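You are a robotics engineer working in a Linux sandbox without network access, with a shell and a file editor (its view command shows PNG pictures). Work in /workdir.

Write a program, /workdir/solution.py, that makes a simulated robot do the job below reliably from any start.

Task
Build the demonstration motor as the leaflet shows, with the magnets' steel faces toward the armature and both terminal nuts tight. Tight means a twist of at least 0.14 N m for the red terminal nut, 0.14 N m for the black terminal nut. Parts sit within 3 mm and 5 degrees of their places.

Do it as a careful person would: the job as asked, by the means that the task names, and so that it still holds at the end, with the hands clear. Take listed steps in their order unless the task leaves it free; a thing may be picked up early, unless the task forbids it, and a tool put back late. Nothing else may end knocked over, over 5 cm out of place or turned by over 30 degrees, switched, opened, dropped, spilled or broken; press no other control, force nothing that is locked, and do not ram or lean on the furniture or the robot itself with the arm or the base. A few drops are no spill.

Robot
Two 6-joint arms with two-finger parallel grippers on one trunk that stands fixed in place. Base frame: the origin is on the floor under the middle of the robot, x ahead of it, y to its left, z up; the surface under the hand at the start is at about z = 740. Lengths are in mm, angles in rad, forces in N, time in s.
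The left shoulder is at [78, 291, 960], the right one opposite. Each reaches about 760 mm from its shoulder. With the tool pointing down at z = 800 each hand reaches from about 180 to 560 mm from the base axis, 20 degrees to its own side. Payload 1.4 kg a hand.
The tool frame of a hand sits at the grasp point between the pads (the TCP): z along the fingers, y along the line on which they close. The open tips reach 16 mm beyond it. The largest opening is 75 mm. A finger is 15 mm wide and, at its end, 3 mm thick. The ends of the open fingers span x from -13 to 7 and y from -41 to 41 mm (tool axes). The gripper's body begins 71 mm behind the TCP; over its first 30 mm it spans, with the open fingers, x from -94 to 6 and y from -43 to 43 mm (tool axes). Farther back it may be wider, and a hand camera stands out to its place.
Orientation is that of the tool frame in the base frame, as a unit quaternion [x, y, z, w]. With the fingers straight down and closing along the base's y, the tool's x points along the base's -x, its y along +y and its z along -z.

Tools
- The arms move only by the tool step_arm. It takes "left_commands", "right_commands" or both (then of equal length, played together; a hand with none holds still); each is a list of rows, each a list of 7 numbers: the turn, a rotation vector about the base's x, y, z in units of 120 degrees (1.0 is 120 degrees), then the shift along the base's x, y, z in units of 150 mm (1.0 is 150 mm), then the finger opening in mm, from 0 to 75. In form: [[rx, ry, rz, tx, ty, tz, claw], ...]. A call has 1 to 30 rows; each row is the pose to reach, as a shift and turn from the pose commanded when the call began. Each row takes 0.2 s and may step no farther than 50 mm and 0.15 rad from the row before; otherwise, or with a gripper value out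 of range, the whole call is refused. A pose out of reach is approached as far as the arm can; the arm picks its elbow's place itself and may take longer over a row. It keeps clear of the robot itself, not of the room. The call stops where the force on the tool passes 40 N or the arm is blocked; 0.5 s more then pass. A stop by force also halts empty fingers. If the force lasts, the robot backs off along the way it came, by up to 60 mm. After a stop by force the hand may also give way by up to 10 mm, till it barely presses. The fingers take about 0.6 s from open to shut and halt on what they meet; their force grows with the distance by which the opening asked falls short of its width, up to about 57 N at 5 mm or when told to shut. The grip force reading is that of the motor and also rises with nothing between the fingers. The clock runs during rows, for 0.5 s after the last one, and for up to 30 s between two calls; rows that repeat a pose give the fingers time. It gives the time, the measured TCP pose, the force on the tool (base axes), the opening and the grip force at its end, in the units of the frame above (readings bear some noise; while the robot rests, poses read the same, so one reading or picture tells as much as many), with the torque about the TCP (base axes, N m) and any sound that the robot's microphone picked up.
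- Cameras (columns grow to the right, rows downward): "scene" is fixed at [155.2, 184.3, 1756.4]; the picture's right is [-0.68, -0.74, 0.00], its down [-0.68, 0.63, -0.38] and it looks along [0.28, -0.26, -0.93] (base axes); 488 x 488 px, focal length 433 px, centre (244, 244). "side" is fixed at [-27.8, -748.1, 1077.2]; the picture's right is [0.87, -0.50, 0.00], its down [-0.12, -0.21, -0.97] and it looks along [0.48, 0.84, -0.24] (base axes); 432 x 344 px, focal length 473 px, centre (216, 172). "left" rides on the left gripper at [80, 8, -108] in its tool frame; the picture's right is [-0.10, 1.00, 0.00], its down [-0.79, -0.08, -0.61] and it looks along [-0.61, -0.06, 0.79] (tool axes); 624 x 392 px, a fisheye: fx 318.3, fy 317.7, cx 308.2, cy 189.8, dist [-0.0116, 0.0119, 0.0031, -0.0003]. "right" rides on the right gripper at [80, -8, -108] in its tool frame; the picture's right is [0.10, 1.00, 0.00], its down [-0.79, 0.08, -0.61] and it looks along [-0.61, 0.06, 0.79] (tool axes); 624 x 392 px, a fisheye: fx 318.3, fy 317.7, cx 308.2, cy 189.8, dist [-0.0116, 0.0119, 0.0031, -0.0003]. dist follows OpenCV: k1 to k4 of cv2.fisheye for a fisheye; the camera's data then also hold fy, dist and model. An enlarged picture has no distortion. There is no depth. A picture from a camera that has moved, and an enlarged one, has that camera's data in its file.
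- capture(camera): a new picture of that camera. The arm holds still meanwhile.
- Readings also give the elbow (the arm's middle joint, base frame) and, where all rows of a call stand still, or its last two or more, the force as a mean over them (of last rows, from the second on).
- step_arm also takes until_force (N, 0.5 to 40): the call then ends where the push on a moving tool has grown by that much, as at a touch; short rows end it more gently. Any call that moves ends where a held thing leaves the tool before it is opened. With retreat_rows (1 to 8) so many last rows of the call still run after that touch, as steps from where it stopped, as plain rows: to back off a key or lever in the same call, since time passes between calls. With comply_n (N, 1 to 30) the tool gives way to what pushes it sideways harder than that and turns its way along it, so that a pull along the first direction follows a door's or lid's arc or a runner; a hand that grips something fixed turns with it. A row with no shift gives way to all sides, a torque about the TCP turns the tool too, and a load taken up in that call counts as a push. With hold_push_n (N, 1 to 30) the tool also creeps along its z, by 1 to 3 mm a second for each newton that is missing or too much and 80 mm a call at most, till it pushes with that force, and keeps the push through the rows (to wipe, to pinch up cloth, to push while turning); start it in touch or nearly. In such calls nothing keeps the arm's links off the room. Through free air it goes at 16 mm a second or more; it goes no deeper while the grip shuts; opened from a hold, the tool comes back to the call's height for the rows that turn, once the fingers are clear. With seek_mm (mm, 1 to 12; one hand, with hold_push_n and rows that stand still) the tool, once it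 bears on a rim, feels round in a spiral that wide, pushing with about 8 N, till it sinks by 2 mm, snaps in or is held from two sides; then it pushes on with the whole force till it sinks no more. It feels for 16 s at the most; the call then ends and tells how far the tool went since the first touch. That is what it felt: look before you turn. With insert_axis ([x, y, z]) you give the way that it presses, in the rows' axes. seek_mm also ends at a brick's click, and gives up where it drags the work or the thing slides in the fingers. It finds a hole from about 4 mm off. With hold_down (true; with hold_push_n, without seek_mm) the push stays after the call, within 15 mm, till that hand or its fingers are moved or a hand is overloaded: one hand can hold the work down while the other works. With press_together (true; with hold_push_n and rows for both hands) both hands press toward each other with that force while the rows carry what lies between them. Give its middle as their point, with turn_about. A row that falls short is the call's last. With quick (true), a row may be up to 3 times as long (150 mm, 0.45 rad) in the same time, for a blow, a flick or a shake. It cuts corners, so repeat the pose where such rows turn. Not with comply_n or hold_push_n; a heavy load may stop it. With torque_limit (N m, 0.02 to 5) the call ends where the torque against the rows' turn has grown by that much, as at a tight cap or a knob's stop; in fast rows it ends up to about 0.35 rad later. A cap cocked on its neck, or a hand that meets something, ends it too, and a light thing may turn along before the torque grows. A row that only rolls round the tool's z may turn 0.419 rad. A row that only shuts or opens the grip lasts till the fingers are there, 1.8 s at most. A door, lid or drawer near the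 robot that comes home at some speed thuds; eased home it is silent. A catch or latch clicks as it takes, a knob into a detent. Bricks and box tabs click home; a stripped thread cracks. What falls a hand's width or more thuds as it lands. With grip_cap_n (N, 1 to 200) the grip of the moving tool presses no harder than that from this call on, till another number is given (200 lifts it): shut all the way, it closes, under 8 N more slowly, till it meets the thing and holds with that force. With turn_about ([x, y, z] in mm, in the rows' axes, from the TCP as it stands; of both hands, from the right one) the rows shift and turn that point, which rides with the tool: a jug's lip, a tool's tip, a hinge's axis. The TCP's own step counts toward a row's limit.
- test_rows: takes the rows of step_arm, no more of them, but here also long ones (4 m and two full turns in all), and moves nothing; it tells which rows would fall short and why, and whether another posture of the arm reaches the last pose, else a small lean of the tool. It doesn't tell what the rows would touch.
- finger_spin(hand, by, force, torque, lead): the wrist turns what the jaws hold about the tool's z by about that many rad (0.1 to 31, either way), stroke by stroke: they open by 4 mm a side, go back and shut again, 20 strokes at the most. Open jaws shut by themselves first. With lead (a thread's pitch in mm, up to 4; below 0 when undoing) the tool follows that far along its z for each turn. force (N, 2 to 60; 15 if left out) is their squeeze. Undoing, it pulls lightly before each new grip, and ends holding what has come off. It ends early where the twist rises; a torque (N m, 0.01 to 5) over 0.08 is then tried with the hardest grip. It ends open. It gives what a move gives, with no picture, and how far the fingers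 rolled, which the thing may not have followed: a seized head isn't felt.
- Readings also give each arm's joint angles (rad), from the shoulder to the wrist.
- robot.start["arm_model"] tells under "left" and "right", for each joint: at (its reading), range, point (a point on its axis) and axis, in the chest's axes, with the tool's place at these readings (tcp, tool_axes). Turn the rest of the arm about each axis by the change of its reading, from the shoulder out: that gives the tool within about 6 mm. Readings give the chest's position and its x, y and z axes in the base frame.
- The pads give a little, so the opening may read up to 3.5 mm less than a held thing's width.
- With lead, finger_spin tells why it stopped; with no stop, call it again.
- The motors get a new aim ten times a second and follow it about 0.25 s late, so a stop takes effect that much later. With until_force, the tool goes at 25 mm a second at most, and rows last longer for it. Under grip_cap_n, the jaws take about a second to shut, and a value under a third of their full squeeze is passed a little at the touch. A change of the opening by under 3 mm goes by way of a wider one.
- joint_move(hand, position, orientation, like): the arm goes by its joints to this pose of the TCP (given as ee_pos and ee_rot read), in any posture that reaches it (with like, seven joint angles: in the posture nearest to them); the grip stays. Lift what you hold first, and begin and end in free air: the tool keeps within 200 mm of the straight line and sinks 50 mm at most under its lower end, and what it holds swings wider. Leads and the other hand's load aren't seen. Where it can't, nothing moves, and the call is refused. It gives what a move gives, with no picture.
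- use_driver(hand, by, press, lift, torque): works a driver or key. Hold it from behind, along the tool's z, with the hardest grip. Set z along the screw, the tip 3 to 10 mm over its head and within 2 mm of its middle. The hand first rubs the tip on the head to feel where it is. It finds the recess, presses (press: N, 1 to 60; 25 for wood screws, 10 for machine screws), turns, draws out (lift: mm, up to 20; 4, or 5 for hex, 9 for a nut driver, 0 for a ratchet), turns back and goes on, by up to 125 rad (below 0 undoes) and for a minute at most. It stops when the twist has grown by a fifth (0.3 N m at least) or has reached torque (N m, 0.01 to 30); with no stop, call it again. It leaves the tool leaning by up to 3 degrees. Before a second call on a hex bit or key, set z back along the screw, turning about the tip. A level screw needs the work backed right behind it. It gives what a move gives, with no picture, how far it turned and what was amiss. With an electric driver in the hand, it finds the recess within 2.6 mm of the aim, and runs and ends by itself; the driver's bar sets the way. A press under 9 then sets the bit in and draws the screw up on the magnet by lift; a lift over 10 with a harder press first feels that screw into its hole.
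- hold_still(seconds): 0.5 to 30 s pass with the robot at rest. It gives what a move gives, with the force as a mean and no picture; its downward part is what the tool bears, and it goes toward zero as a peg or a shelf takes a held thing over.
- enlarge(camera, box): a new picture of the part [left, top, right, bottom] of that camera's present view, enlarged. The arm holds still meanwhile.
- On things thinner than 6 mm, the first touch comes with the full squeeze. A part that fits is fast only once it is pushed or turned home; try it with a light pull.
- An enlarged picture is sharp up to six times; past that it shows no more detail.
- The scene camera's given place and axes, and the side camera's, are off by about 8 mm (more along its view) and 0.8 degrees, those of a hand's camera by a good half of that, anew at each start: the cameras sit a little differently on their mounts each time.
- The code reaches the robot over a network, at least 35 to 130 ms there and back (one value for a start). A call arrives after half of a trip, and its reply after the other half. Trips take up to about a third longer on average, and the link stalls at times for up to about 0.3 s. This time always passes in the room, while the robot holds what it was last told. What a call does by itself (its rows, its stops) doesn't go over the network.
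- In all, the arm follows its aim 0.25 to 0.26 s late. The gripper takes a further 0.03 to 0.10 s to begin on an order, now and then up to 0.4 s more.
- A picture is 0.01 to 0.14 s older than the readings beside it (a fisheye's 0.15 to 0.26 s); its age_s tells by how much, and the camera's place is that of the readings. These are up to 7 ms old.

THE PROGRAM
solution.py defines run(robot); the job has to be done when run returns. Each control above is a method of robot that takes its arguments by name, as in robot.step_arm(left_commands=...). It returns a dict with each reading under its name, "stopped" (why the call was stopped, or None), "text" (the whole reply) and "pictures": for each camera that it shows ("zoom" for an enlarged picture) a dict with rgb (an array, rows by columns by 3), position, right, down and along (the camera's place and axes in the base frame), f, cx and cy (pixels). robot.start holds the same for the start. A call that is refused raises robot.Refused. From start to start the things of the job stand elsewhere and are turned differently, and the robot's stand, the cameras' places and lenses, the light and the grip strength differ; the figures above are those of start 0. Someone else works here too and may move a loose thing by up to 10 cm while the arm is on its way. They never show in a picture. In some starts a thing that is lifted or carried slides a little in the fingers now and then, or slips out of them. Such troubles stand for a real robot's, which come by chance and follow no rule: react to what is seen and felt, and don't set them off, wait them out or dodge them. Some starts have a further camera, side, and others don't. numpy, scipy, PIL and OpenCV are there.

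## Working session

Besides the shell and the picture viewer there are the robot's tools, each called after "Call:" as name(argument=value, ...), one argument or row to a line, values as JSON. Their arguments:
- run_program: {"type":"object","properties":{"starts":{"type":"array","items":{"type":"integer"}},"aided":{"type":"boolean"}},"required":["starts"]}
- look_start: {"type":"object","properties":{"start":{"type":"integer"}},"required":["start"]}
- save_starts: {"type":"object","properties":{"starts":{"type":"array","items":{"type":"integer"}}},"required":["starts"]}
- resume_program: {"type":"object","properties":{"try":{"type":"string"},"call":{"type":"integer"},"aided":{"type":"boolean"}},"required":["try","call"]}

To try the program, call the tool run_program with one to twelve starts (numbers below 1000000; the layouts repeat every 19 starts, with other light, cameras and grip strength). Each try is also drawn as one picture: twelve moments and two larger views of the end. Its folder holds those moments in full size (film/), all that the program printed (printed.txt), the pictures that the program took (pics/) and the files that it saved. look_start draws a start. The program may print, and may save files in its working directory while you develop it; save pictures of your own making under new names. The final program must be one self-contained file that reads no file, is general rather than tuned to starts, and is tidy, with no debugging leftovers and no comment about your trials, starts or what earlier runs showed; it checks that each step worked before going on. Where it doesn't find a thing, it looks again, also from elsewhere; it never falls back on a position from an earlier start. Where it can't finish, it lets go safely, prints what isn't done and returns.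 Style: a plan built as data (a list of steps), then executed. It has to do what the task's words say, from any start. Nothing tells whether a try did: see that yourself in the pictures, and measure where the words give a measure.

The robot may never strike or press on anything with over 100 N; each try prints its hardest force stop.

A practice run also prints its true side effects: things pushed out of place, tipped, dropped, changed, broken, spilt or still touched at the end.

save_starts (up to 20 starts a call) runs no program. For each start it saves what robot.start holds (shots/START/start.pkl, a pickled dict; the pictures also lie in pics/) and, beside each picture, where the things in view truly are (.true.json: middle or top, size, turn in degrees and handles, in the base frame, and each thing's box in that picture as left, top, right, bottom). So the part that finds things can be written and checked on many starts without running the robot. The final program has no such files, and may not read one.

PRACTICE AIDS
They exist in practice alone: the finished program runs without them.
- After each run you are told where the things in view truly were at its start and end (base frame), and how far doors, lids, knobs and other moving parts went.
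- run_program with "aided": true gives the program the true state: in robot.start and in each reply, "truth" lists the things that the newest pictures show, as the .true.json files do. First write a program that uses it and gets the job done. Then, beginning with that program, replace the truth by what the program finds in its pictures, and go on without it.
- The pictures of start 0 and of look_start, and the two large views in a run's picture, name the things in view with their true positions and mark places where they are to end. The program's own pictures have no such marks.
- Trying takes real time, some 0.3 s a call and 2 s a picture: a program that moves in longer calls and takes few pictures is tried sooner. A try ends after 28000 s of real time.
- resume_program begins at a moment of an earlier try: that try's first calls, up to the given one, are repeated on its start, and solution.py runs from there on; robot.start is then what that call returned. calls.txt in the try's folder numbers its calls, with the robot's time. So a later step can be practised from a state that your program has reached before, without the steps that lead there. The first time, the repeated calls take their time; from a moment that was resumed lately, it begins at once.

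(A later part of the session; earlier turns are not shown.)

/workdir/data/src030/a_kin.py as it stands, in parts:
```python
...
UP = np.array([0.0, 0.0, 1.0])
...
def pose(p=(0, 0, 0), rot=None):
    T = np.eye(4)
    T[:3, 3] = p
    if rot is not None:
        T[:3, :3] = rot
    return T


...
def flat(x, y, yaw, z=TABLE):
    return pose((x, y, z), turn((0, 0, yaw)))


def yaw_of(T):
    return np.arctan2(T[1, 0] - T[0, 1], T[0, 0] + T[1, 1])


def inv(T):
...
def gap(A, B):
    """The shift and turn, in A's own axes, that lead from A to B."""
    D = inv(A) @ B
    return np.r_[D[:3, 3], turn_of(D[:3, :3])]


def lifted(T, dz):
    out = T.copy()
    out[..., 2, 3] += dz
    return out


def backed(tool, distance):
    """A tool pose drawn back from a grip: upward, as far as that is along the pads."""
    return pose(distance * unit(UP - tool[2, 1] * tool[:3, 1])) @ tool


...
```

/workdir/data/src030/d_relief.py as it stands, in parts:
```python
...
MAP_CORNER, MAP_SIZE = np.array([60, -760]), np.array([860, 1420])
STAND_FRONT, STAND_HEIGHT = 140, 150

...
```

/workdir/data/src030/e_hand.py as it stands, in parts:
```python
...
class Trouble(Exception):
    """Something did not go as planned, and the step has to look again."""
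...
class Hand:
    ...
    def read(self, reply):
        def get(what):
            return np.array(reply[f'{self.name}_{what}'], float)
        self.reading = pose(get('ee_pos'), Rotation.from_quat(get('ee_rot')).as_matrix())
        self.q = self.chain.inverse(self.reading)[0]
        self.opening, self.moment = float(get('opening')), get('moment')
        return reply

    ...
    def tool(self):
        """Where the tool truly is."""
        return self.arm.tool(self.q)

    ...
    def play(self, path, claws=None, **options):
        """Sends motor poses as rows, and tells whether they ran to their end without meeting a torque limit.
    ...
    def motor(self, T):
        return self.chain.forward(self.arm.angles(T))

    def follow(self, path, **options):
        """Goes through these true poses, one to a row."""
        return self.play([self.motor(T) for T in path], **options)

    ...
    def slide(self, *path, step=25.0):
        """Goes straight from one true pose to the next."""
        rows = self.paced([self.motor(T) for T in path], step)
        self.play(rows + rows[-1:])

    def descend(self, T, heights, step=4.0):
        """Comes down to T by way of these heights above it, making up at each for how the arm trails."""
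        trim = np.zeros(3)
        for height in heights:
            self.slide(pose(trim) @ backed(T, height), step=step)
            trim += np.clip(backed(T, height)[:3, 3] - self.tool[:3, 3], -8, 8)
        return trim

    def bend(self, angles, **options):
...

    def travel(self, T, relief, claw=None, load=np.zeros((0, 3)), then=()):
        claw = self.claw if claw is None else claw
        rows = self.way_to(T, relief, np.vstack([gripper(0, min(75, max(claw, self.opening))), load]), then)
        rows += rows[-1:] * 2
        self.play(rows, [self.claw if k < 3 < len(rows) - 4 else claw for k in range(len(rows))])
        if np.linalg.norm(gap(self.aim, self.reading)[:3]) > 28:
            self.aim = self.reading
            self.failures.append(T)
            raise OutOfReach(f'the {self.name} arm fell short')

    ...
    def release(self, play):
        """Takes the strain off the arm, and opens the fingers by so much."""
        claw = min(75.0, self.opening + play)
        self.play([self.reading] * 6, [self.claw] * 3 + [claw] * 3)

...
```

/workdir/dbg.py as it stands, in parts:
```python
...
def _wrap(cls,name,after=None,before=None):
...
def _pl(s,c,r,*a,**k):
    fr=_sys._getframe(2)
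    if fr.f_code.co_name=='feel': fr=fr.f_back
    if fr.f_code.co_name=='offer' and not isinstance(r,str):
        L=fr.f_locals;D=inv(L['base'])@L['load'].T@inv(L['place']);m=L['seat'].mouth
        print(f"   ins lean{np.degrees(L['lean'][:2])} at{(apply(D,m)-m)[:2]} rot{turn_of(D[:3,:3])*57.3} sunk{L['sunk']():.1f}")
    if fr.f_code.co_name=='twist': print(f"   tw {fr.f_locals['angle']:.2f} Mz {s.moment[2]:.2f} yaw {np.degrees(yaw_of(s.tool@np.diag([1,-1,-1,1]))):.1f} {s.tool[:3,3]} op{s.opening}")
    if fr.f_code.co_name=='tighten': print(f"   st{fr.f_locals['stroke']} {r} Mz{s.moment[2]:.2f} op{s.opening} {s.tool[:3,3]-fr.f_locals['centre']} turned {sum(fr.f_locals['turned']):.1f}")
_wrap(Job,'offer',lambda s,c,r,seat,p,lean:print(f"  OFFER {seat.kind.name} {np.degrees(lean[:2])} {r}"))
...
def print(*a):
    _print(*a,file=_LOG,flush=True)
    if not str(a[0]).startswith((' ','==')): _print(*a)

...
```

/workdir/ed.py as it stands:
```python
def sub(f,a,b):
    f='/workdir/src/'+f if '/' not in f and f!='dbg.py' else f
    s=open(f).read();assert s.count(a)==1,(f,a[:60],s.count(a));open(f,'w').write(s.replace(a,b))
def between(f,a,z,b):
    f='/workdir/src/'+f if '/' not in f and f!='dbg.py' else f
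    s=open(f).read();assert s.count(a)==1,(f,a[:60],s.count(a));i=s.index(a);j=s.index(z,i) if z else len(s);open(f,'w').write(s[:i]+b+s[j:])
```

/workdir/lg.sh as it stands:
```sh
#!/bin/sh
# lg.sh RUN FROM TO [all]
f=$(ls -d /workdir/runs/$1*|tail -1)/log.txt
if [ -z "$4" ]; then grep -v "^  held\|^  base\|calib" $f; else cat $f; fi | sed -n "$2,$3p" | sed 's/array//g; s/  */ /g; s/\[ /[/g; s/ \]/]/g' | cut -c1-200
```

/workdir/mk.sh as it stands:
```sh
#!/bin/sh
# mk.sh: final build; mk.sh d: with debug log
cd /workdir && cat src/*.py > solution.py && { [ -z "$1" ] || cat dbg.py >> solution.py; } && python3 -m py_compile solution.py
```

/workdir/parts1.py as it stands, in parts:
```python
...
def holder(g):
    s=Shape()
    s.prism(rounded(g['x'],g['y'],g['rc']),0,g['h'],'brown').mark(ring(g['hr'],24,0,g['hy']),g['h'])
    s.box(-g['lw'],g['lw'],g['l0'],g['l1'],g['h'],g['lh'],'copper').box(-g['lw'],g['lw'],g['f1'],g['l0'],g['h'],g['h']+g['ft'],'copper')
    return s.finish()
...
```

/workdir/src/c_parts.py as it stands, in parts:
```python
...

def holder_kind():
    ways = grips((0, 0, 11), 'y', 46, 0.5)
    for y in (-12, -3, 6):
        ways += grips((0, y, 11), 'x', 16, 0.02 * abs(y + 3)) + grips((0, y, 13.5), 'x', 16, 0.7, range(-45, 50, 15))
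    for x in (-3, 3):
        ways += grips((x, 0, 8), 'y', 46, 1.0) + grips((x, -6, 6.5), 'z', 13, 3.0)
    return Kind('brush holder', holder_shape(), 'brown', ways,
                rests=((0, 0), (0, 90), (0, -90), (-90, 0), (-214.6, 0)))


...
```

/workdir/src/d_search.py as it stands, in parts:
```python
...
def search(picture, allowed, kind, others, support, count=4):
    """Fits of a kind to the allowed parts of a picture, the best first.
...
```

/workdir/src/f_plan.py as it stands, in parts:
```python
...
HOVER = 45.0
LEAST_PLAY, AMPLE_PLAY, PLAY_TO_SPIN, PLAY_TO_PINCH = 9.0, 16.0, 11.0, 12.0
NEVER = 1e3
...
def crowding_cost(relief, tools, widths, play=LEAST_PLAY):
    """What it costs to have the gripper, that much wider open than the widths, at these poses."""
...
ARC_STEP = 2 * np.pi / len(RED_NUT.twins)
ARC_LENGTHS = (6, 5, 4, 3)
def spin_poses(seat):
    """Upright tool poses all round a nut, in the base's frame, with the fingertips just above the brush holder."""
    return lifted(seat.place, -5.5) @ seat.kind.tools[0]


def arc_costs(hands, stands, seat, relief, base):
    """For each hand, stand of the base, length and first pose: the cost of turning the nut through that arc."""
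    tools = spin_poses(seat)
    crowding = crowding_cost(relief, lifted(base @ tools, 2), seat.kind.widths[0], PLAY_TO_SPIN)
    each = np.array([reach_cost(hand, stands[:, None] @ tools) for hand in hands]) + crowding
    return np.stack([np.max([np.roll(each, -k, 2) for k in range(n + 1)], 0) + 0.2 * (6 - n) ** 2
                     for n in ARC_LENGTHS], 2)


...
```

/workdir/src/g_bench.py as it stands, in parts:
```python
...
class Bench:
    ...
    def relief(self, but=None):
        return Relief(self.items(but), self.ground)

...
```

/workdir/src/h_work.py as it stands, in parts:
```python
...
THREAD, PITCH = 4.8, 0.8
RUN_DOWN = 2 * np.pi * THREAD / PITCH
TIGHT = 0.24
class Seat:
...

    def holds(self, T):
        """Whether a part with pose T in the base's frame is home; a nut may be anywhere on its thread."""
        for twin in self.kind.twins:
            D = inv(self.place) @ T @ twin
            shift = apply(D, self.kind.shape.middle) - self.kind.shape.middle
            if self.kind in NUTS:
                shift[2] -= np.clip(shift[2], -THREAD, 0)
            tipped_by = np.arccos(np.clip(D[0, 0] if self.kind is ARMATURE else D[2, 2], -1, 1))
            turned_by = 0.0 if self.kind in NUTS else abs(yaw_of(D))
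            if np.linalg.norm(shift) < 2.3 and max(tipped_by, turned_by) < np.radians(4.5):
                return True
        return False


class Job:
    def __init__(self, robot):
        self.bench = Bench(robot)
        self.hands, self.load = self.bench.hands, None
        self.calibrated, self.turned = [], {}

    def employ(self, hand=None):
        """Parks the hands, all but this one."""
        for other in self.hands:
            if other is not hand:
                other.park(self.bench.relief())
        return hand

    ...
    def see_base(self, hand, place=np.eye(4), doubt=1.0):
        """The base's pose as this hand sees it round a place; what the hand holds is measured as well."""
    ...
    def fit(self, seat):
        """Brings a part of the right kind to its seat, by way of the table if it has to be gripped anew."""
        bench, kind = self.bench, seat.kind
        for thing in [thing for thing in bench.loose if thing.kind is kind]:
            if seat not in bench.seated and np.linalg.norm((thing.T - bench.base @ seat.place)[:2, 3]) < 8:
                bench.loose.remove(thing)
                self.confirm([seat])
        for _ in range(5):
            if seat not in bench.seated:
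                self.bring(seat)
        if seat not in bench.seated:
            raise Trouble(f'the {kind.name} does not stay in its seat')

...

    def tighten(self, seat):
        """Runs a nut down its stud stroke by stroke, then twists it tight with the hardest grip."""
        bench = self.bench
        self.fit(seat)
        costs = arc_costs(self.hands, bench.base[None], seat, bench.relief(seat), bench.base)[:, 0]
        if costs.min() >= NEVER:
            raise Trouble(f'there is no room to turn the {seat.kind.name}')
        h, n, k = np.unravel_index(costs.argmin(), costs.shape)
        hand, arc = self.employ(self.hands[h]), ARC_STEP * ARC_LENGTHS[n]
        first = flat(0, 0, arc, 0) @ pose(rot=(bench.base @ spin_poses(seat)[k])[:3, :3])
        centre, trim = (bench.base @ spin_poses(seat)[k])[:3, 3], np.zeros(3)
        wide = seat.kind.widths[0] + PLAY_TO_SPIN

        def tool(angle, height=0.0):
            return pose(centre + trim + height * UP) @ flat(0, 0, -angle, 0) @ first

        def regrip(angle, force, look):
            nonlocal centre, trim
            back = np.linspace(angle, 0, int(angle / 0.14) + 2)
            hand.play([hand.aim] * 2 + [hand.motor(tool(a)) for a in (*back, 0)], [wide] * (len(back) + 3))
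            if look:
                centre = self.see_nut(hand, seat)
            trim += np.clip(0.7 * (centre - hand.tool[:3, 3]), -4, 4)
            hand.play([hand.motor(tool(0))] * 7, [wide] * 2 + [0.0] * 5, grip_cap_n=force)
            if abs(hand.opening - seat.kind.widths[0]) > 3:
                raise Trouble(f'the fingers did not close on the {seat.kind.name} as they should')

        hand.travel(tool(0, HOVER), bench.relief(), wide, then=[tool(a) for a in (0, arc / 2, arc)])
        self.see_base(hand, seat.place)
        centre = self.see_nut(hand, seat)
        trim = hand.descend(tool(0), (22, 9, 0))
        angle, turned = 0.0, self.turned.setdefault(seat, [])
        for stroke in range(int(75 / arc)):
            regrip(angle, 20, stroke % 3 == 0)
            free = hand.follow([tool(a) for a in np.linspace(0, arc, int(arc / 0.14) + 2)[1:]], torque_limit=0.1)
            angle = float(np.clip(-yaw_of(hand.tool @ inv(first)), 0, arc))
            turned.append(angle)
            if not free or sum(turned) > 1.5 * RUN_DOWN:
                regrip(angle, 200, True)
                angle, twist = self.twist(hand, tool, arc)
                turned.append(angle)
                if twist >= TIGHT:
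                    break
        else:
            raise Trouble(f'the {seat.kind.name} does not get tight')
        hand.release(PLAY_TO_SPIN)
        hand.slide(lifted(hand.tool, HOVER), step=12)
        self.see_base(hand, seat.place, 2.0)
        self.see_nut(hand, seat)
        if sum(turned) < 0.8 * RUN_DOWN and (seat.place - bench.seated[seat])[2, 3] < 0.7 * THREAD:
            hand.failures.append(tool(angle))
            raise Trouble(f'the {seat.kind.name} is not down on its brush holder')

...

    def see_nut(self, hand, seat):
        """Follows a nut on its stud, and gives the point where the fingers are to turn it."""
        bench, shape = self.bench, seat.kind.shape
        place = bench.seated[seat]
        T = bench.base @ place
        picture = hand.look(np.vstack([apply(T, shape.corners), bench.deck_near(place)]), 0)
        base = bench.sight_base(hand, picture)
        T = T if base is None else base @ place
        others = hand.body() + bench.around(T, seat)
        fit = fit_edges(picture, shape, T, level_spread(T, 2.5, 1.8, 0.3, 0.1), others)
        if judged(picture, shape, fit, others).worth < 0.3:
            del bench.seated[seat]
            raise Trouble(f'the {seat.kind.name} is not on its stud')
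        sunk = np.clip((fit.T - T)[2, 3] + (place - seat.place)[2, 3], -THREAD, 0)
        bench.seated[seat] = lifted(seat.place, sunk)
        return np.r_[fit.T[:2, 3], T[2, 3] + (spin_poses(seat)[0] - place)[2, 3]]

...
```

```bash
cd /workdir && for r in 49 50 52 53 54 55 59 60; do python3 - $r <<'E'
import sys,re
cur=[];turned=0
for l in open(f'runs/033_start{sys.argv[1]}/log.txt'):
    if l.startswith('   st'): turned=l.split()[-1]
    if l.startswith('   tw'): cur.append((float(l.split()[3]),float(re.search(r'\[(.*)\]',l)[1].split()[2])))
    elif cur: print(sys.argv[1],'turned',turned,'z',cur[-1][1],len(cur),[c[0] for c in cur[-12:]]);cur=[]
E
done; grep -n -B6 -A3 "not on its stud\|fingers did not close on the red nut\|red nut.*left" runs/033_start59/log.txt | cut -c1-150 | tail -30
```

```text
49 turned 37.7 z 789.9 14 [0.06, 0.18, 0.15, 0.18, 0.17, 0.21, 0.18, 0.2, 0.19, 0.26, 0.22, 0.26]
49 turned 37.6 z 790.2 10 [0.12, 0.13, 0.12, 0.15, 0.12, 0.2, 0.25, 0.18, 0.24, 0.32]
50 turned 0.0 z 786.0 7 [0.0, 0.01, 0.07, 0.06, 0.09, 0.39, 0.68]
50 turned 38.3 z 788.5 10 [0.15, 0.12, 0.13, 0.13, 0.13, 0.15, 0.18, 0.21, 0.22, 0.29]
50 turned 37.5 z 790.6 8 [0.11, 0.09, 0.15, 0.16, 0.18, 0.25, 0.24, 0.26]
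52 turned 0.0 z 788.4 10 [0.06, -0.01, 0.02, 0.04, 0.03, -0.04, 0.03, 0.06, 0.24, 0.45]
52 turned 37.6 z 792.1 12 [0.06, 0.11, 0.1, 0.1, 0.13, 0.14, 0.17, 0.18, 0.21, 0.24, 0.25, 0.29]
52 turned 1.6 z 788.2 25 [0.02, 0.01, 0.03, 0.08, 0.02, 0.04, 0.04, 0.04, 0.1, 0.16, 0.34, 0.45]
52 turned 37.2 z 793.0 10 [0.09, 0.14, 0.12, 0.16, 0.15, 0.22, 0.19, 0.2, 0.28, 0.29]
53 turned 38.0 z 792.5 11 [0.09, 0.11, 0.13, 0.16, 0.2, 0.21, 0.18, 0.22, 0.19, 0.29, 0.24]
53 turned 37.7 z 792.2 10 [0.08, 0.17, 0.24, 0.16, 0.17, 0.26, 0.19, 0.23, 0.28, 0.37]
54 turned 37.6 z 790.5 9 [0.09, 0.13, 0.11, 0.14, 0.19, 0.23, 0.21, 0.26, 0.27]
54 turned 0.0 z 786.1 15 [-0.09, -0.04, -0.01, 0.01, 0.02, 0.06, 0.04, 0.0, 0.05, 0.08, 0.21, 0.54]
54 turned 38.5 z 792.1 10 [0.14, 0.16, 0.14, 0.13, 0.19, 0.13, 0.2, 0.25, 0.26, 0.27]
55 turned 37.5 z 789.8 9 [0.16, 0.09, 0.07, 0.19, 0.16, 0.25, 0.18, 0.19, 0.42]
55 turned 37.4 z 791.5 9 [0.1, 0.11, 0.2, 0.14, 0.17, 0.18, 0.22, 0.23, 0.28]
59 turned 0.0 z 786.8 8 [-0.03, 0.05, 0.05, 0.01, 0.13, 0.32, 0.19, 0.36]
59 turned 38.5 z 793.0 9 [0.05, 0.12, 0.15, 0.14, 0.16, 0.16, 0.23, 0.23, 0.28]
59 turned 0.0 z 786.4 4 [0.05, 0.0, 0.04, 0.06]
59 turned 0.0 z 786.5 1 [-0.05]
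59 turned 4.3 z 787.0 26 [0.01, 0.06, 0.04, 0.04, 0.07, 0.05, 0.03, 0.03, 0.03, 0.01, 0.12, 0.08]
59 turned 37.1 z 790.0 11 [0.16, 0.09, 0.11, 0.18, 0.18, 0.23, 0.2, 0.21, 0.19, 0.23, 0.45]
60 turned 37.4 z 790.4 10 [0.11, 0.16, 0.13, 0.17, 0.16, 0.22, 0.23, 0.26, 0.22, 0.29]
60 turned 37.4 z 789.8 8 [0.11, 0.16, 0.14, 0.16, 0.22, 0.23, 0.25, 0.26]
320-   tw 0.06 Mz 0.05 yaw -165.9 [416.6 -92.2 786.3] op16.6
321-   tw 0.12 Mz 0.00 yaw -169.4 [416.  -93.  786.2] op16.6
322-   tw 0.18 Mz 0.04 yaw -172.6 [416.3 -93.3 786.3] op16.6
323-   tw 0.24 Mz 0.06 yaw -176.5 [417.  -93.6 786.4] op16.4
324-  STOP stopped in row 3 (right hand): the held thing left the tool; the commanded pose is now the measured one
325-   tw 0.30 Mz -0.05 yaw -178.4 [426.7 -95.  786.5] op0.3
326:screw the red nut tight on the plus stud: stopped in row 3 (right hand): the held thing left the tool; the commanded pose is now the measured one
327-  survey v162 c585 base (array([349.8, -89.2]), 47) [] wanted []
328-  base v163 w0.72 s0.74 n74 [ 0.5  0.2 -0.1 -0.4 -0.1  0.1]
329-  base v164 w0.77 s0.78 n70 [-0.2  0.1  0.2  0.2 -0.2  0.1]
```

```bash
cd /workdir && ./lg.sh 033_start55 1 999 | awk '/== lay the armature/,/== stand the red magnet/' | cut -c1-230
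```

```text
== lay the armature in the posts c163 t395 cpu83
 part v47 w0.56 s0.64 n394 (([584.8, 229.7, 773.4]), ([-4.2, -0.1, -0.5, -0.1, 0.5, -0.7]))
 STOP stopped in row 6 (left hand): the held thing left the tool; the commanded pose is now the measured one
lay the armature in the posts: stopped in row 6 (left hand): the held thing left the tool; the commanded pose is now the measured one
 survey v48 c185 base (([356.7, -22.]), 27) ['redt 408,-304', 'blut 540,46', 'brur 535,-181', 'brur 402,-377', 'redt 654,-294', 'blat 616,-174', 'arme 584,226'] wanted []
 part v49 w0.57 s0.65 n395 (([584.3, 227.6, 773.2]), ([-1.9, -0.1, -0.7, -0.1, 0.5, -0.8]))
 took armature left z[0.2 0. -1.] w40.0 op39.4 cost0.0 final True slack[0.5 0.3 0.6 0. 0.4 -0.3] t460
 travel lag [-4.3 3.8 -11.8]
 down err [-2.2 2.9 -2.3]
 ins lean[0. 0.] at[-1.1 -0.7] rot[-0.1 0.5 -0.] sunk5.1
 ins lean[0. 0.] at[-0.5 0.2] rot[-0.1 0.2 -0.] sunk11.5
 OFFER armature [0. 0.] True
 seat v56 w0.53 s0.61 n388 ('armat', ([0.2, -0. , -0.1, 0.3, -0.1, 0.1]), True, [np.float64(0.51), np.float64(0.53), np.float64(0.52), np.float64(0.51)])
== stand the blue magnet at S c208 t488 cpu104
 part v57 w0.82 s0.84 n304 (([541.1, 48.9, 739.8]), ([-2.4, 1.7, 0. , -0.1, 0.2, -0.3]))
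 took blue magnet left z[0.5 0.2 -0.9] w35.6 op35.9 cost1.2 final True slack[1.8 0.2 1.6 -0. 0.2 -0.] t508
 ins lean[5. 7.] at[0.4 -5.5] rot[-1. 0.1 0.] sunk0.0
 ins lean[5. 7.] at[0.1 -6.1] rot[-0.2 -0.3 0.2] sunk0.0
 OFFER blue magnet [5. 7.] False
 ins lean[-5. 7.] at[2.4 -6.9] rot[-1.5 -0.8 0.1] sunk0.0
 ins lean[-5. 7.] at[1.1 -6.8] rot[-1. -0.6 -0.1] sunk0.0
 OFFER blue magnet [-5. 7.] False
 ins lean[5. 7.] at[0.1 -4.6] rot[-1.3 0.3 0.2] sunk0.6
 ins lean[5. 7.] at[0.2 -6.1] rot[-0.7 0.1 0.3] sunk0.0
 OFFER blue magnet [5. 7.] False
 STOP stopped in row 11 (left hand): the held thing left the tool; the commanded pose is now the measured one
 OFFER blue magnet [-5. 7.] TROUBLE
stand the blue magnet at S: stopped in row 11 (left hand): the held thing left the tool; the commanded pose is now the measured one
 survey v69 c257 base (([357. , -22.5]), 27) ['redt 408,-304', 'brur 535,-181', 'brur 403,-377', 'redt 654,-294', 'blat 616,-174', 'blut 330,-6 lying'] wanted []
 seat v71 w0.24 s0.46 n274 None
 seat v73 w0.12 s0.33 n405 None
 seat v75 w0.08 s0.17 n258 None
 seat v77 w0.20 s0.35 n275 None
stand the blue magnet at S: the blue magnet is not in its seat
 survey v78 c282 base (([357. , -22.4]), 27) ['redt 408,-304', 'brur 535,-181', 'brur 403,-377', 'redt 654,-294', 'blat 616,-174', 'blut 330,-6 lying'] wanted []
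 seat v80 w0.20 s0.41 n324 None
 seat v82 w0.12 s0.32 n391 None
 seat v84 w0.10 s0.20 n301 None
 seat v86 w0.23 s0.39 n256 None
stand the blue magnet at S: the blue magnet is not in its seat
 survey v87 c307 base (([357. , -22.5]), 27) ['redt 408,-304', 'brur 535,-181', 'brur 403,-377', 'redt 654,-294', 'blat 616,-174', 'blut 295,43 lying'] wanted []
 test_rows 27 (row 9: the arm would meet the robot's body; short by 7.0 mm and 0.157 rad; another posture of the arm reaches the last pose)
 part v88 w0.89 s0.94 n187 (([330.1, -4.5, 769.4]), ([0.5, -0.3, 59. , 0. , -179.8, -0.2]))
 part v89 w0.95 s0.97 n198 (([329.4, -4.9, 769.9]), ([0.8, 0.4, 0.1, 0. , 0.1, -0.]))
 took blue magnet right z[0.3 -0.4 -0.9] w35.6 op36.1 cost5.2 final False slack[-0.4 0.1 -0.7 -0.1 -0.4 0.1] t722
 put_down
 travel lag [-6.2 -1.5 -7.3]
 part v92 w0.79 s0.83 n254 (([368.8, -182.8, 740.1]), ([-3. , -0.4, 0.2, -0.1, -0. , 0.7]))
 took blue magnet right z[-0.2 0.1 -1.] w35.6 op35.4 cost0.6 final True slack[-0.8 0.1 1.3 -0.2 0. 0.1] t755
 ins lean[-5. 7.] at[3.2 -0.3] rot[-1.4 -1.3 0.8] sunk0.6
 ins lean[-5. 7.] at[3.5 -0.9] rot[-0.5 -1.2 0.5] sunk0.8
 OFFER blue magnet [-5. 7.] False
 ins lean[5. 7.] at[1. -2.2] rot[-1.5 -0.3 0.4] sunk0.7
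 ins lean[5. 7.] at[0.8 -4.1] rot[-0.9 -0.6 0.4] sunk0.7
 OFFER blue magnet [5. 7.] False
 ins lean[-5. 7.] at[0.6 -1.1] rot[-1.4 -0.4 0.5] sunk8.9
 ins lean[-5. 7.] at[0.8 -0.3] rot[-0.9 -0.5 0.3] sunk10.0
 OFFER blue magnet [-5. 7.] True
 seat v103 w0.71 s0.85 n193 ('blue ', ([0. , 0.3, 0.4, -0.3, -0.2, 0.8]), True, [np.float64(0.71), np.float64(0.69), np.float64(0.7), np.float64(0.71), np.float64(0.36), np.float64(0.34), np.float64(0
== stand the red magnet at N c365 t820 cpu149
```

```bash
cd /workdir && ./lg.sh 033_start50 1 999 | awk '/== set the base/,/== lay the armature/' | cut -c1-230
```

```text
== set the base within reach c53 t89 cpu61
 drag right 47.2 [340. -60.] 17
== stand a post in the slot by the studs c64 t140 cpu72
 part v13 w0.84 s0.89 n110 (([460.7, 138.6, 743.6]), ([0.9, 1.2, -0.4, 0.2, -0.4, -0.6]))
 took post left z[0.3 0. -1.] w7.9 op7.4 cost0.2 final True slack[-0.8 0. -1. -0.3 -0.3 0.1] t171
 STOP stopped in row 9 (left hand): the held thing left the tool; the commanded pose is now the measured one
stand a post in the slot by the studs: stopped in row 9 (left hand): the held thing left the tool; the commanded pose is now the measured one
 survey v15 c91 base (([345.8, -62.]), 14) ['arme 583,125', 'post 463,78', 'redt 337,-510', 'blut 619,-388', 'brur 572,-166', 'redt 362,-223', 'blat 610,-231', 'brur 298,-429', 'post 427,114 lying'] w
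 part v16 w0.82 s0.86 n110 (([462.2, 78.3, 743.7]), ([-0.7, -1. , -0.3, -0.3, 0.6, 0.4]))
 took post left z[0.3 0. -1.] w7.9 op7.6 cost0.2 final True slack[0.1 0. -0.1 -0.2 -0.2 0.] t208
 ins lean[0. 0.] at[-1.3 -0.8] rot[-0.2 -0. 0.] sunk0.4
 ins lean[0. 0.] at[-1.8 -1.8] rot[-0.1 -0.1 -0.2] sunk0.3
 OFFER post [0. 0.] False
 down err [0.8 1.3 2.8]
 ins lean[7. 5.] at[-0. -4.1] rot[-1.2 0.3 -0.3] sunk0.4
 ins lean[7. 5.] at[-0.7 -4.8] rot[-0.7 -0. -0.1] sunk0.2
 OFFER post [7. 5.] False
 down err [0.3 -0.9 3.4]
 ins lean[-7. -5.] at[0.9 0.7] rot[0.6 -0.6 0.6] sunk11.2
 ins lean[-7. -5.] at[1.1 0.7] rot[0. -0.4 0.5] sunk12.7
 OFFER post [-7. -5.] True
 seat v27 w0.75 s0.79 n112 ('post', ([-0.2, 0.3, 0.6, -0.6, 0. , 0.3]), True, [np.float64(0.75), np.float64(0.75), np.float64(0.75), np.float64(0.51), np.float64(0.68)])
== stand a post in the other slot c125 t268 cpu80
 part v28 w0.71 s0.77 n190 (([428.6, 116.4, 742.7]), ([1.2, -1.6, 2.3, -0.2, -0.2, -0.5]))
 push_free post
stand a post in the other slot: the post had to be pushed free
 survey v29 c149 base (([345.8, -62.1]), 14) ['arme 583,125', 'redt 337,-510', 'blut 619,-388', 'brur 572,-166', 'redt 362,-223', 'blat 610,-231', 'brur 298,-429', 'post 414,88 lying'] wanted []
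 part v30 w0.78 s0.80 n120 (([412.3, 88.1, 740.7]), ([3.2, 1.4, 0.1, 0.3, 0.3, 0.]))
 down err [1.1 0.2 2.7]
 took post left z[0. -0.5 -0.9] w26.0 op25.5 cost9.2 final False slack[1.2 0.3 -3.3 -0.1 0. 0.3] t329
 put_down
 down err [1. -2.4 3.5]
 part v33 w0.56 s0.67 n159 (([281.9, -225.6, 739.7]), ([1.4, 1.3, -0.3, -0. , -0.4, 0.3]))
 took post right z[0. -0. -1.] w7.9 op7.5 cost0.0 final True slack[0.9 -0.1 1.2 0.1 -0.4 -0.1] t375
 ins lean[0. 0.] at[-1.6 -0.7] rot[-0.3 0.2 0.] sunk1.0
 ins lean[0. 0.] at[-0.7 -1.7] rot[-0.2 0.1 -0.1] sunk0.9
 OFFER post [0. 0.] False
 ins lean[7. 5.] at[-1.1 -0.7] rot[-0.6 0.5 -0.5] sunk1.1
 ins lean[7. 5.] at[-0.3 -1.8] rot[-0.2 -0. -0.5] sunk0.6
 OFFER post [7. 5.] False
 down err [0. -0.1 3.7]
 ins lean[-7. -5.] at[2.8 1.4] rot[0.2 -0.9 0.2] sunk0.5
 ins lean[-7. -5.] at[3. 1.] rot[0.3 -1.3 0.1] sunk0.4
 OFFER post [-7. -5.] False
 down err [-0.5 0.2 3.5]
 ins lean[-7. 5.] at[2.5 0.6] rot[-1.2 -1.9 -0.1] sunk1.5
 ins lean[-7. 5.] at[3.1 -0.1] rot[-0.4 -1.7 -0.3] sunk1.5
 OFFER post [-7. 5.] False
 ins lean[7. -5.] at[-0.1 0.2] rot[0.5 0.5 -0.] sunk11.7
 ins lean[7. -5.] at[0.9 0.4] rot[0.5 0.2 0.3] sunk12.8
 OFFER post [7. -5.] True
 seat v48 w0.65 s0.70 n158 ('post', ([0.2, -0.1, -0.4, 0.2, 0. , 0.9]), True, [np.float64(0.62), np.float64(0.65), np.float64(0.63), np.float64(0.37), np.float64(0.52)])
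== lay the armature in the posts c215 t472 cpu96
```

```bash
cd /workdir && for r in 49 50 52 53 54 55 56 57 58 59 60; do python3 - $r <<'E'
import sys,re
s='';last=None
for l in open(f'runs/033_start{sys.argv[1]}/log.txt'):
    if l.startswith(' took'): s+=' '+l.split()[1][:2]+l.split()[2][0]+':'
    if l.startswith('  OFFER'): s+={'True':'+','False':'-','TROUBLE':'!'}[l.split()[-1]]
print(sys.argv[1],s)
E
done; for r in 49 50 52 53 54 55 59 60; do grep "^==" runs/033_start$r/log.txt | sed 's/.* t\([0-9]*\) cpu.*/\1/' | tr '\n' ' '; echo; done
```

```text
49  pol:+ pol:--+ arl:+ blm: blm:+ rem:-+ brh:-+ brh: brh:+ bln:+ ren:+
50  pol: pol:--+ pol: por:----+ arl:+ blm: blm:+ rem:--+ brh:+ brh:+ bln:+ ren:--+
52  brh: pol:+ pol:+ arl:+ blm:-----+ rem: rem:--+ brh:+ brh: brh:------+ bln:----+ ren:+
53  blm: pol:+ pol:+ arl: arl:+ blm:+ rem:! rem: rem:-+ brh:+ brh: brh:+ bln:-+ ren:+
54  bln: pol:+ pol:+ arl:+ blm:+ rem:-+ brh: brh:+ brh: brh:+ bln:+ ren:-+
55  pol:---------+ pol:+ arl:+ blm:---! blm: blm:--+ rem:-! rem: rem:-+ brh:+ brh:+ bln:+ ren:+
56 
57  rem: pol:+ pol:-+ arl:
58 
59  bln: pol:+ pol:--+ arl:+ blm:--+ rem:--+ brh:+ brh: brh:--+ bln:+ ren:-----+
60  pol:+ pol:+ arl:+ blm:--+ rem:+ brh: brh:+ brh: brh:+ bln:--+ ren:+
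0 69 138 194 273 329 414 479 555 641 1061 1436 1448 
0 89 140 268 472 530 615 704 755 808 1289 1683 1688 
0 106 208 254 293 341 486 600 647 835 1368 1802 1806 
0 106 200 254 293 480 522 717 762 846 1291 1662 1667 
0 75 183 232 270 318 369 433 514 586 957 1566 1572 
0 66 141 354 395 488 820 981 1023 1073 1424 1778 1782 
0 76 175 232 310 359 448 528 575 710 1196 1744 1749 
0 74 133 184 224 276 369 417 496 578 989 1372 1394 
```

```bash
cd /workdir && cat > /tmp/e1.py <<'E'
from ed import *
sub('src/d_relief.py','STAND_FRONT, STAND_HEIGHT = 140, 150','STAND_FRONT, STAND_HEIGHT = 165, 135')
sub('src/e_hand.py','''            trim += np.clip(backed(T, height)[:3, 3] - self.tool[:3, 3], -8, 8)
        return trim
''','''            miss = backed(T, height)[:3, 3] - self.tool[:3, 3]
            trim += np.clip(miss, -8, 8)
        if np.linalg.norm(miss) > 10:
            self.failures.append(T)
            raise Trouble(f'something is in the way of the {self.name} hand')
        return trim
''')
sub('src/e_hand.py','''        if np.linalg.norm(gap(self.aim, self.reading)[:3]) > 28:
            self.aim = self.reading
            self.failures.append(T)
''','''        shift, twist = np.linalg.norm(gap(self.aim, self.reading).reshape(2, 3), axis=1)
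        if shift > 28 or (not len(load) and (shift > 6.5 or twist > 0.026)):
            self.aim = self.reading
        if shift > 28:
            self.failures.append(T)
''')
sub('src/e_hand.py','''    def travel(self, T, relief, claw=None, load=np.zeros((0, 3)), then=()):
''','''    def travel(self, T, relief, claw=None, load=np.zeros((0, 3)), then=()):
        """Goes to a true pose. An empty hand in free air rests close to its aim, which a stop may have shifted."""
''')
sub('src/f_plan.py','''with the fingertips just above the brush holder."""
    return lifted(seat.place, -5.5) @ seat.kind.tools[0]''','''with the fingertips 6 mm above the brush holder."""
    return lifted(seat.place, -2.5) @ seat.kind.tools[0]''')
sub('src/f_plan.py','crowding_cost(relief, lifted(base @ tools, 2), seat.kind.widths[0], PLAY_TO_SPIN)','crowding_cost(relief, base @ tools, seat.kind.widths[0], PLAY_TO_SPIN)')
E
python3 /tmp/e1.py; cat ed.py; cat drop.py; cat t6.py
```

```text
def sub(f,a,b):
    f='/workdir/src/'+f if '/' not in f and f!='dbg.py' else f
    s=open(f).read();assert s.count(a)==1,(f,a[:60],s.count(a));open(f,'w').write(s.replace(a,b))
def between(f,a,z,b):
    f='/workdir/src/'+f if '/' not in f and f!='dbg.py' else f
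    s=open(f).read();assert s.count(a)==1,(f,a[:60],s.count(a));i=s.index(a);j=s.index(z,i) if z else len(s);open(f,'w').write(s[:i]+b+s[j:])

# practice harness: lets go of parts on the way to their seats, to exercise the recovery
_rng=None;_dropped=set();_ins=Job.insert;_trav=Hand.travel
def _insert(s,seat,place):
    global _rng
    if _rng is None: _rng=np.random.default_rng(int(abs(s.bench.robot.start['left_ee_pos'][0])*10)+DROPSEED)
    if seat not in _dropped:
        _dropped.add(seat)
        if _rng.random()<DROPP:
            def tr(h,T,relief,claw=None,load=None,then=()):
                Hand.travel=_trav
                rows=h.way_to(T,relief,np.vstack([gripper(0,h.opening),load]),then);k=int(_rng.integers(1,len(rows)))
                print(f' TESTDROP {seat.kind.name} row {k}/{len(rows)} at',rows[k][:3,3],'c',_S['call'])
                rows=(rows+rows[-1:]*3)[:k+3];h.play(rows,[0]*k+[h.opening+8]*3)
                raise Trouble('let go for practice')
            Hand.travel=tr
    try: return _ins(s,seat,place)
    finally: Hand.travel=_trav
Job.insert=_insert
_ss=Bench.survey
def _s2(s,*a):
    r=_ss(s,*a);t=s.robot.enlarge(camera='scene',box=[0,0,488,488]).get('truth') if _dropped and a and a[0] else None
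    if t: print('  truth',[(x['centre'],x['yaw'],x['tilt']) for x in t if a[0].kind.name.split()[-1] in x['name'] and (a[0].kind.name.split()[0] in x['name'])])
    return r
Bench.survey=_s2
def run(robot):
    job=Job(robot)
    for name,action,arguments in PLAN:
        if arguments and arguments[0] is BEARINGS and not (STUD_POST in job.bench.seated and FAR_POST in job.bench.seated): continue
        if action is Job.tighten and (MINUS_BRUSH,PLUS_BRUSH)[arguments[0] is PLUS] not in job.bench.seated: continue
        if action is Job.inspect: arguments=([s for s in SEATS if s in job.bench.seated],)
        if not perform(job,name,Job.fit if action is Job.tighten else action,arguments,robot.Refused):
            print('FAILED',name);perform(job,'let go',Job.clear_hands,(),robot.Refused)
            if job.bench.base is None: return
ATTEMPTS=4;DROPP=.55;DROPSEED=0
exec(open('/workdir/t2.py').read().split("if __name__")[0])
def truebench(n):
    b,d=bench(n);p=mosaic(b.robot);b.overview(p)
    for t in d['truth']:
        k=K.get(t['name']);T=flat(*t['centre'][:2],np.radians(t['yaw']))
        if k is BASE: b.base=T
        elif k:
            if k.perch: T=T@k.perch[0];b.fixtures.append(fixture_under(k,T))
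            if t['tilt']>45: T=T@pose((0,7,0))@k.rests[1]
            b.loose.append(Thing(k,T))
        elif 'plate' in t['name']: b.fixtures.append((PLATE.shape,T))
    return b
if __name__=='__main__':
 for n in map(int,sys.argv[1:]):
    b=truebench(n);t0=time.time();c0=building_costs(b,SEATS,b.base[None])[0];r=best_drag(b,SEATS);out=f'{n} base {b.base[0,3]:.0f},{b.base[1,3]:.0f},{np.degrees(yaw_of(b.base)):.0f} cost {c0:.1f} t{time.time()-t0:.0f}'
    if r:
        m,bl=r;out+=f' -> {m.hand.name[0]} {m.target[0,3]:.0f},{m.target[1,3]:.0f},{np.degrees(yaw_of(m.target)):.0f} {[t.kind.name for t in bl]}';b.base=m.target
        for t in bl: t.T=resting_places(t.kind,b.relief(t),t.kind.rests[:1],[0])[0]
    out+=' |'
    for s in SEATS:
        for _ in range(4):
            ms=[(next_move(b.hands,s.kind,t.T,b.base@s.place,b.relief(t)),t) for t in b.loose if t.kind is s.kind]
            ms=[x for x in ms if x[0]]
            if not ms: out+=' NONE';break
            m,t=min(ms,key=lambda x:x[0].cost);out+=f' {m.hand.name[0]}{m.cost:.1f}'+('' if m.final else '>')
            if m.final: b.loose.remove(t);break
            t.T=m.target
        if s.kind in NUTS:
            a=arc_costs(b.hands,b.base[None],s,b.relief(),b.base);h,_,l,k=np.unravel_index(a.argmin(),a.shape);out+=f'(arc {"lr"[h]}{ARC_LENGTHS[l]} {a.min():.1f})'
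        b.seated[s]=s.place
    print(out,f't{time.time()-t0:.0f}',flush=True)
```

```bash
cd /workdir && cat > /tmp/e2.py <<'E'
from ed import *
between('h_work.py','    def tighten(self, seat):','    def see_nut(self, hand, seat):','''    def tighten(self, seat):
        """Runs a nut down its stud stroke by stroke, then twists it tight with the hardest grip."""
        bench, turned = self.bench, self.turned.setdefault(seat, [])
        self.fit(seat)
        spanner = self.reach_nut(seat)
        hand = spanner.hand

        def regrip(force, look):
            spanner.swing_back()
            if look:
                spanner.centre = self.see_nut(hand, seat)
            spanner.grip(force)

        for stroke in range(int(2 * RUN_DOWN / spanner.arc)):
            regrip(20, stroke % 3 == 0)
            free = spanner.stroke()
            turned.append(spanner.angle)
            if not free or sum(turned) > 1.5 * RUN_DOWN:
                regrip(200, True)
                tight = spanner.twist()
                turned.append(spanner.angle)
                if tight:
                    break
        else:
            raise Trouble(f'the {seat.kind.name} does not get tight')
        hand.release(PLAY_TO_SPIN)
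        hand.slide(lifted(hand.tool, HOVER), step=12)
        self.see_base(hand, seat.place, 2.0)
        self.see_nut(hand, seat)
        if sum(turned) < 0.8 * RUN_DOWN and (seat.place - bench.seated[seat])[2, 3] < 0.7 * THREAD:
            hand.failures.append(spanner.tool(spanner.angle))
            raise Trouble(f'the {seat.kind.name} is not down on its brush holder')

    def reach_nut(self, seat):
        """Sets the open fingers of the hand that has the widest free arc round a nut."""
        bench = self.bench
        costs = arc_costs(self.hands, bench.base[None], seat, bench.relief(seat), bench.base)[:, 0]
        if costs.min() >= NEVER:
            raise Trouble(f'there is no room to turn the {seat.kind.name}')
        h, n, k = np.unravel_index(costs.argmin(), costs.shape)
        hand, arc = self.employ(self.hands[h]), ARC_STEP * ARC_LENGTHS[n]
        spanner = Spanner(hand, bench.base @ spin_poses(seat)[k], arc, seat.kind.widths[0])
        hand.travel(spanner.tool(0, HOVER), bench.relief(), spanner.wide,
                    then=[spanner.tool(angle) for angle in (0, arc / 2, arc)])
        self.see_base(hand, seat.place)
        spanner.centre = self.see_nut(hand, seat)
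        spanner.trim = hand.descend(spanner.tool(0), (22, 9, 0))
        return spanner

''')
sub('h_work.py','''class Job:
''','''class Spanner:
    """A hand that turns a nut clockwise in strokes, each through an arc up to the tool pose end."""

    def __init__(self, hand, end, arc, width):
        self.hand, self.arc, self.width, self.wide = hand, arc, width, width + PLAY_TO_SPIN
        self.first = flat(0, 0, arc, 0) @ pose(rot=end[:3, :3])
        self.centre, self.trim, self.angle = end[:3, 3], np.zeros(3), 0.0

    def tool(self, angle, height=0.0):
        return pose(self.centre + self.trim + height * UP) @ flat(0, 0, -angle, 0) @ self.first

    def sweep(self, start, end):
        return [self.hand.motor(self.tool(a)) for a in np.linspace(start, end, int(abs(end - start) / 0.14) + 2)]

    def swing_back(self):
        back = self.sweep(self.angle, 0)
        self.hand.play([self.hand.aim] * 2 + back + back[-1:], [self.wide] * (len(back) + 3))

    def grip(self, force):
        hand = self.hand
        self.trim += np.clip(0.7 * (self.centre - hand.tool[:3, 3]), -4, 4)
        hand.play([hand.motor(self.tool(0))] * 7, [self.wide] * 2 + [0.0] * 5, grip_cap_n=force)
        if not -2.5 < hand.opening - self.width < 2.5:
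            raise Trouble('the fingers did not close on the nut as they should')

    def stroke(self):
        """Turns through the arc, and tells whether the nut ran freely."""
        free = self.hand.play(self.sweep(0, self.arc)[1:], torque_limit=0.1)
        self.angle = float(np.clip(-yaw_of(self.hand.tool @ inv(self.first)), 0, self.arc))
        return free

    def twist(self):
        """Turns on in small steps, pressing the base down, and tells whether the nut has come tight.

        A twist counts only while the fingertips are too high to catch on the brush holder."""
        hand, twists = self.hand, [0.0, 0.0]
        for self.angle in np.arange(0.06, self.arc, 0.06):
            hand.follow([self.tool(self.angle - behind, -10) for behind in (0.03, 0, 0)])
            twists.append(hand.moment[2])
            if np.mean(twists[-3:]) >= TIGHT:
                return hand.tool[2, 3] > self.centre[2] - 5.5
        return False


class Job:
''')
sub('h_work.py','''    def holds(self, T):
        """Whether a part with pose T in the base's frame is home; a nut may be anywhere on its thread."""''','''    def holds(self, T, distance=2.3, degrees=4.5):
        """Whether a part with pose T in the base's frame is home; a nut may be anywhere on its thread."""''')
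sub('h_work.py','np.linalg.norm(shift) < 2.3 and max(tipped_by, turned_by) < np.radians(4.5)','np.linalg.norm(shift) < distance and max(tipped_by, turned_by) < np.radians(degrees)')
sub('h_work.py','if seat not in bench.seated and np.linalg.norm((thing.T - bench.base @ seat.place)[:2, 3]) < 8:','if seat not in bench.seated and seat.holds(inv(bench.base) @ thing.T, 8 + seat.depth, 20):')
s=open('dbg.py').read()
s=s.replace("fr.f_locals['angle']:.2f","fr.f_locals['self'].angle:.2f")
a=s.index("    if fr.f_code.co_name=='tighten'");b=s.index('\n',a)
s=s[:a]+"_wrap(Spanner,'stroke',lambda s,c,r:print(f\"   st{len(_sys._getframe(2).f_locals['turned'])} {r} Mz{s.hand.moment[2]:.2f} op{s.hand.opening} {s.hand.tool[:3,3]-s.centre} turned {sum(_sys._getframe(2).f_locals['turned']):.1f}\"))"+s[b:]
open('dbg.py','w').write(s)
E
python3 /tmp/e2.py && ./mk.sh d && python3 t6.py 20 21 22 23 24 25 26 27 28 29 > /tmp/a.out 2>&1 & cd /workdir; sleep 3; python3 t6.py 30 31 32 33 34 35 36 37 38 > /tmp/b.out 2>&1; wait; cat /tmp/a.out /tmp/b.out
```

```text
20 base 482,-54,-1 cost 2022.9 t5 -> r 340,-60,19 [] | l0.2 l0.0 l0.0 l1.2 r1.2 r0.4 r0.4 r0.4(arc r6 0.4) r0.4(arc r6 0.4) t5
21 base 514,-84,89 cost 2024.3 t5 -> r 340,0,69 ['brush holder'] | l0.0 l0.0 l0.1 r1.2 r2.4 r0.4 l0.4 r0.4(arc r6 0.4) r0.4(arc l6 0.4) t6
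22 base 499,-150,30 cost 2026.1 t4 -> r 340,-60,50 [] | l0.0 l0.2 l0.2 r0.6 r3.0 r3.1> r0.4 r5.4> r0.4 r2.0(arc r6 0.4) r7.1> r2.4(arc r6 0.4) t10
23 base 480,28,-12 cost 4020.3 t4 -> l 340,-30,28 [] | l0.1 l0.0 l0.0 r6.0> r0.6 r2.4 r0.4 r3.1> r0.4 r1.1(arc r6 0.4) r0.4(arc r6 0.4) t7
24 base 373,-17,10 cost 11.2 t4 | l0.2 l0.0 l0.2 r3.8 r1.2 r0.5 l5.6> r0.6 r0.5(arc l6 0.4) r0.4(arc r6 0.4) t7
25 base 461,-85,13 cost 2021.2 t4 -> r 370,-60,33 [] | l0.2 l0.2 l0.1 r1.2 r4.7> r1.2 r3.1> r0.4 r3.1> r0.4 r0.4(arc r6 0.4) r1.3(arc r6 0.4) t8
26 base 398,-11,4 cost 15.6 t4 -> l 370,-60,24 [] | l0.2 l0.2 l0.3 r0.7 r1.2 r4.0> r0.4 r4.2> r0.4 r0.4(arc r6 0.4) r0.4(arc r6 0.4) t8
27 base 413,-43,81 cost 2020.0 t4 -> r 340,-30,41 [] | l0.0 l0.0 l0.0 r1.9 r1.2 r2.0 l3.3> r0.4 r0.4(arc r6 0.4) r2.8(arc r6 0.4) t6
28 base 394,-55,-162 cost 12.7 t4 | l0.2 l0.6 l0.5 r3.5 r0.9 r0.4 r6.0> r0.4 r1.1(arc r5 1.8) r0.4(arc r6 0.4) t6
29 base 357,109,10 cost 14.9 t4 | l0.0 l0.0 l0.0 r3.7> l1.2 l2.7 r4.2> l1.5 r3.7> l0.4 l0.6(arc l6 0.4) r0.9(arc l6 0.4) t8
30 base 429,23,-62 cost 2021.9 t4 -> l 340,120,-102 [] | l0.0 l0.0 l0.0 r8.5> l0.7 r0.7 l0.4 l4.7> r0.4 r0.4(arc l6 0.4) r0.4(arc l5 0.6) t7
31 base 375,-62,-24 cost 14.1 t4 -> r 340,-60,16 [] | l0.2 l0.2 l0.2 r4.7> l1.2 r1.2 r0.6 r2.4 r1.1(arc r6 0.4) r0.4(arc r6 0.4) t6
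32 base 502,43,-107 cost 2025.8 t4 -> l 340,30,-147 [] | l0.2 l0.2 l0.2 r1.2 r6.9> r2.0 r0.7 r5.4> r0.4 l2.8(arc l6 0.4) r0.4(arc r6 0.4) t7
33 base 461,32,67 cost 2023.4 t5 -> l 340,30,167 [] | l0.0 l0.0 l0.1 r1.3 r5.0> l0.6 l3.1> l0.4 r5.9> r0.4 r0.4(arc l6 0.4) r0.5(arc r5 0.9) t9
34 base 542,-58,-132 cost 2032.9 t5 -> r 340,0,-72 ['blue magnet'] | l0.0 l0.0 l0.0 l0.6 r5.0> l0.6 l1.5 l3.3> l0.4 r0.4(arc r6 0.4) r0.4(arc l6 0.4) t8
35 base 499,-24,-98 cost 2025.9 t5 -> r 340,30,-138 ['black nut'] | l0.0 l0.0 l0.0 r1.2 r1.2 r3.7> r0.4 r3.7> r0.4 r0.4(arc l6 0.4) r0.4(arc r5 0.6) t9
36 base 397,-19,26 cost 9.5 t4 | l0.2 l0.0 l0.0 l1.4 r0.6 r0.5 r1.9 r1.2(arc l5 0.6) r2.0(arc r5 1.0) t5
37 base 542,89,73 cost 2029.2 t5 -> l 340,-30,33 ['brush holder'] | l0.0 l0.0 l0.0 r3.8 r2.6 l2.9> r0.4 r3.7> r0.4 r0.4(arc r6 0.4) l0.4(arc r6 0.4) t10
38 base 561,96,-69 cost 5025.4 t5 -> l 340,60,-129 ['red magnet'] | l0.0 l0.0 l0.0 r1.4 r1.2 r0.4 r4.2> r0.4 r2.0(arc l6 0.4) r0.4(arc r5 0.8) t7
```

```bash
cd /workdir && cat t20.py; python3 - <<'E'
from ed import *
sub('c_parts.py',"rests=((0, 0), (0, 90), (0, -90), (-90, 0), (-214.6, 0)))","rests=((0, 0), (0, 90), (0, -90), (-90, 0), (-214.6, 0), (-138, 0)))")
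sub('c_parts.py','''def holder_kind():
''','''def holder_kind():
    """An overturned holder is set on the tip of its leaf (the last rest), from where it tips onto the leaf's back."""
''')
E
./mk.sh d; sed 's/for k in (.*):/for k in (HOLDER,):/' t20.py > /tmp/t20b.py; time python3 /tmp/t20b.py
```

```text
exec(open('/workdir/t2.py').read().split("if __name__")[0])
b,d=bench(25);b.survey();b.base=flat(364,-30,np.radians(31));b.loose=[]
for n,seat in((0,STUD_POST),(3,SOUTH),(5,MINUS_BRUSH),(8,PLUS)):
  b.seated={s:s.place for s in SEATS[:n]};k=seat.kind
  for ri,r in enumerate(k.rests[1:]):
    out=[]
    for x,y,a in((490,-197,0),(300,200,2),(520,60,4)):
        th=Thing(k,flat(x,y,a)@r);b.loose=[th];o=''
        for _ in range(5):
            m=next_move(b.hands,k,th.T,b.base@seat.place,b.relief(th))
            if not m: o+=' NONE';break
            o+=f' {m.hand.name[0]}{m.cost:.0f}'+('' if m.final else f'>{np.degrees(np.arccos(m.target[2,2].clip(-1,1))):.0f}')
            if m.final: break
            th.T=m.target
        out.append(o)
    print(k.name,ri+1,'|'.join(out))
post 1  r18>90 l9>0 r0| l9>0 r0| l17>90 l9>0 r0
post 2  r2| l2| l12>90 l2
blue magnet 1  r5>0 r1| l5>0 r1| l12>90 l5>0 r1
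blue magnet 2  r8>90 l2| l7>90 l2| l8>90 l2
blue magnet 3  r10>90 l5>0 r1| l5>0 r1| r6>0 r1
blue magnet 4  r5>0 r1| l5>0 r1| l10>90 r5>0 r1
brush holder 1  r15>90 r5>0 r0| l20>90 l15>90 l6>0 r1| l15>90 l6>0 r1
brush holder 2  r16>90 r6>0 r0| l20>90 l15>90 l6>0 r0| l15>90 l6>0 r0
brush holder 3  r9>90 r5| l9>90 r5| l10>90 r5
brush holder 4  r16>138 l10>90 r5| l20>145 l16>138 r10>90 r5| l21>145 l16>138 r10>90 r5
brush holder 5  r10>90 r5| l10>90 r5| r15>90 r5
red nut 1  r2| l3| l7>0 r0
red nut 2  r11>90 r2| r11>90 r2| r11>90 r2
real	1m22.181s
user	1m27.438s
sys	0m0.323s
```

```bash
cd /workdir && mkdir -p data/src034 && cp src/*.py data/src034/; du -sh runs; df -h /workdir | tail -1
```

```text
2.3G	runs
/dev/vda        252G  4.2G   77G   6% /
```

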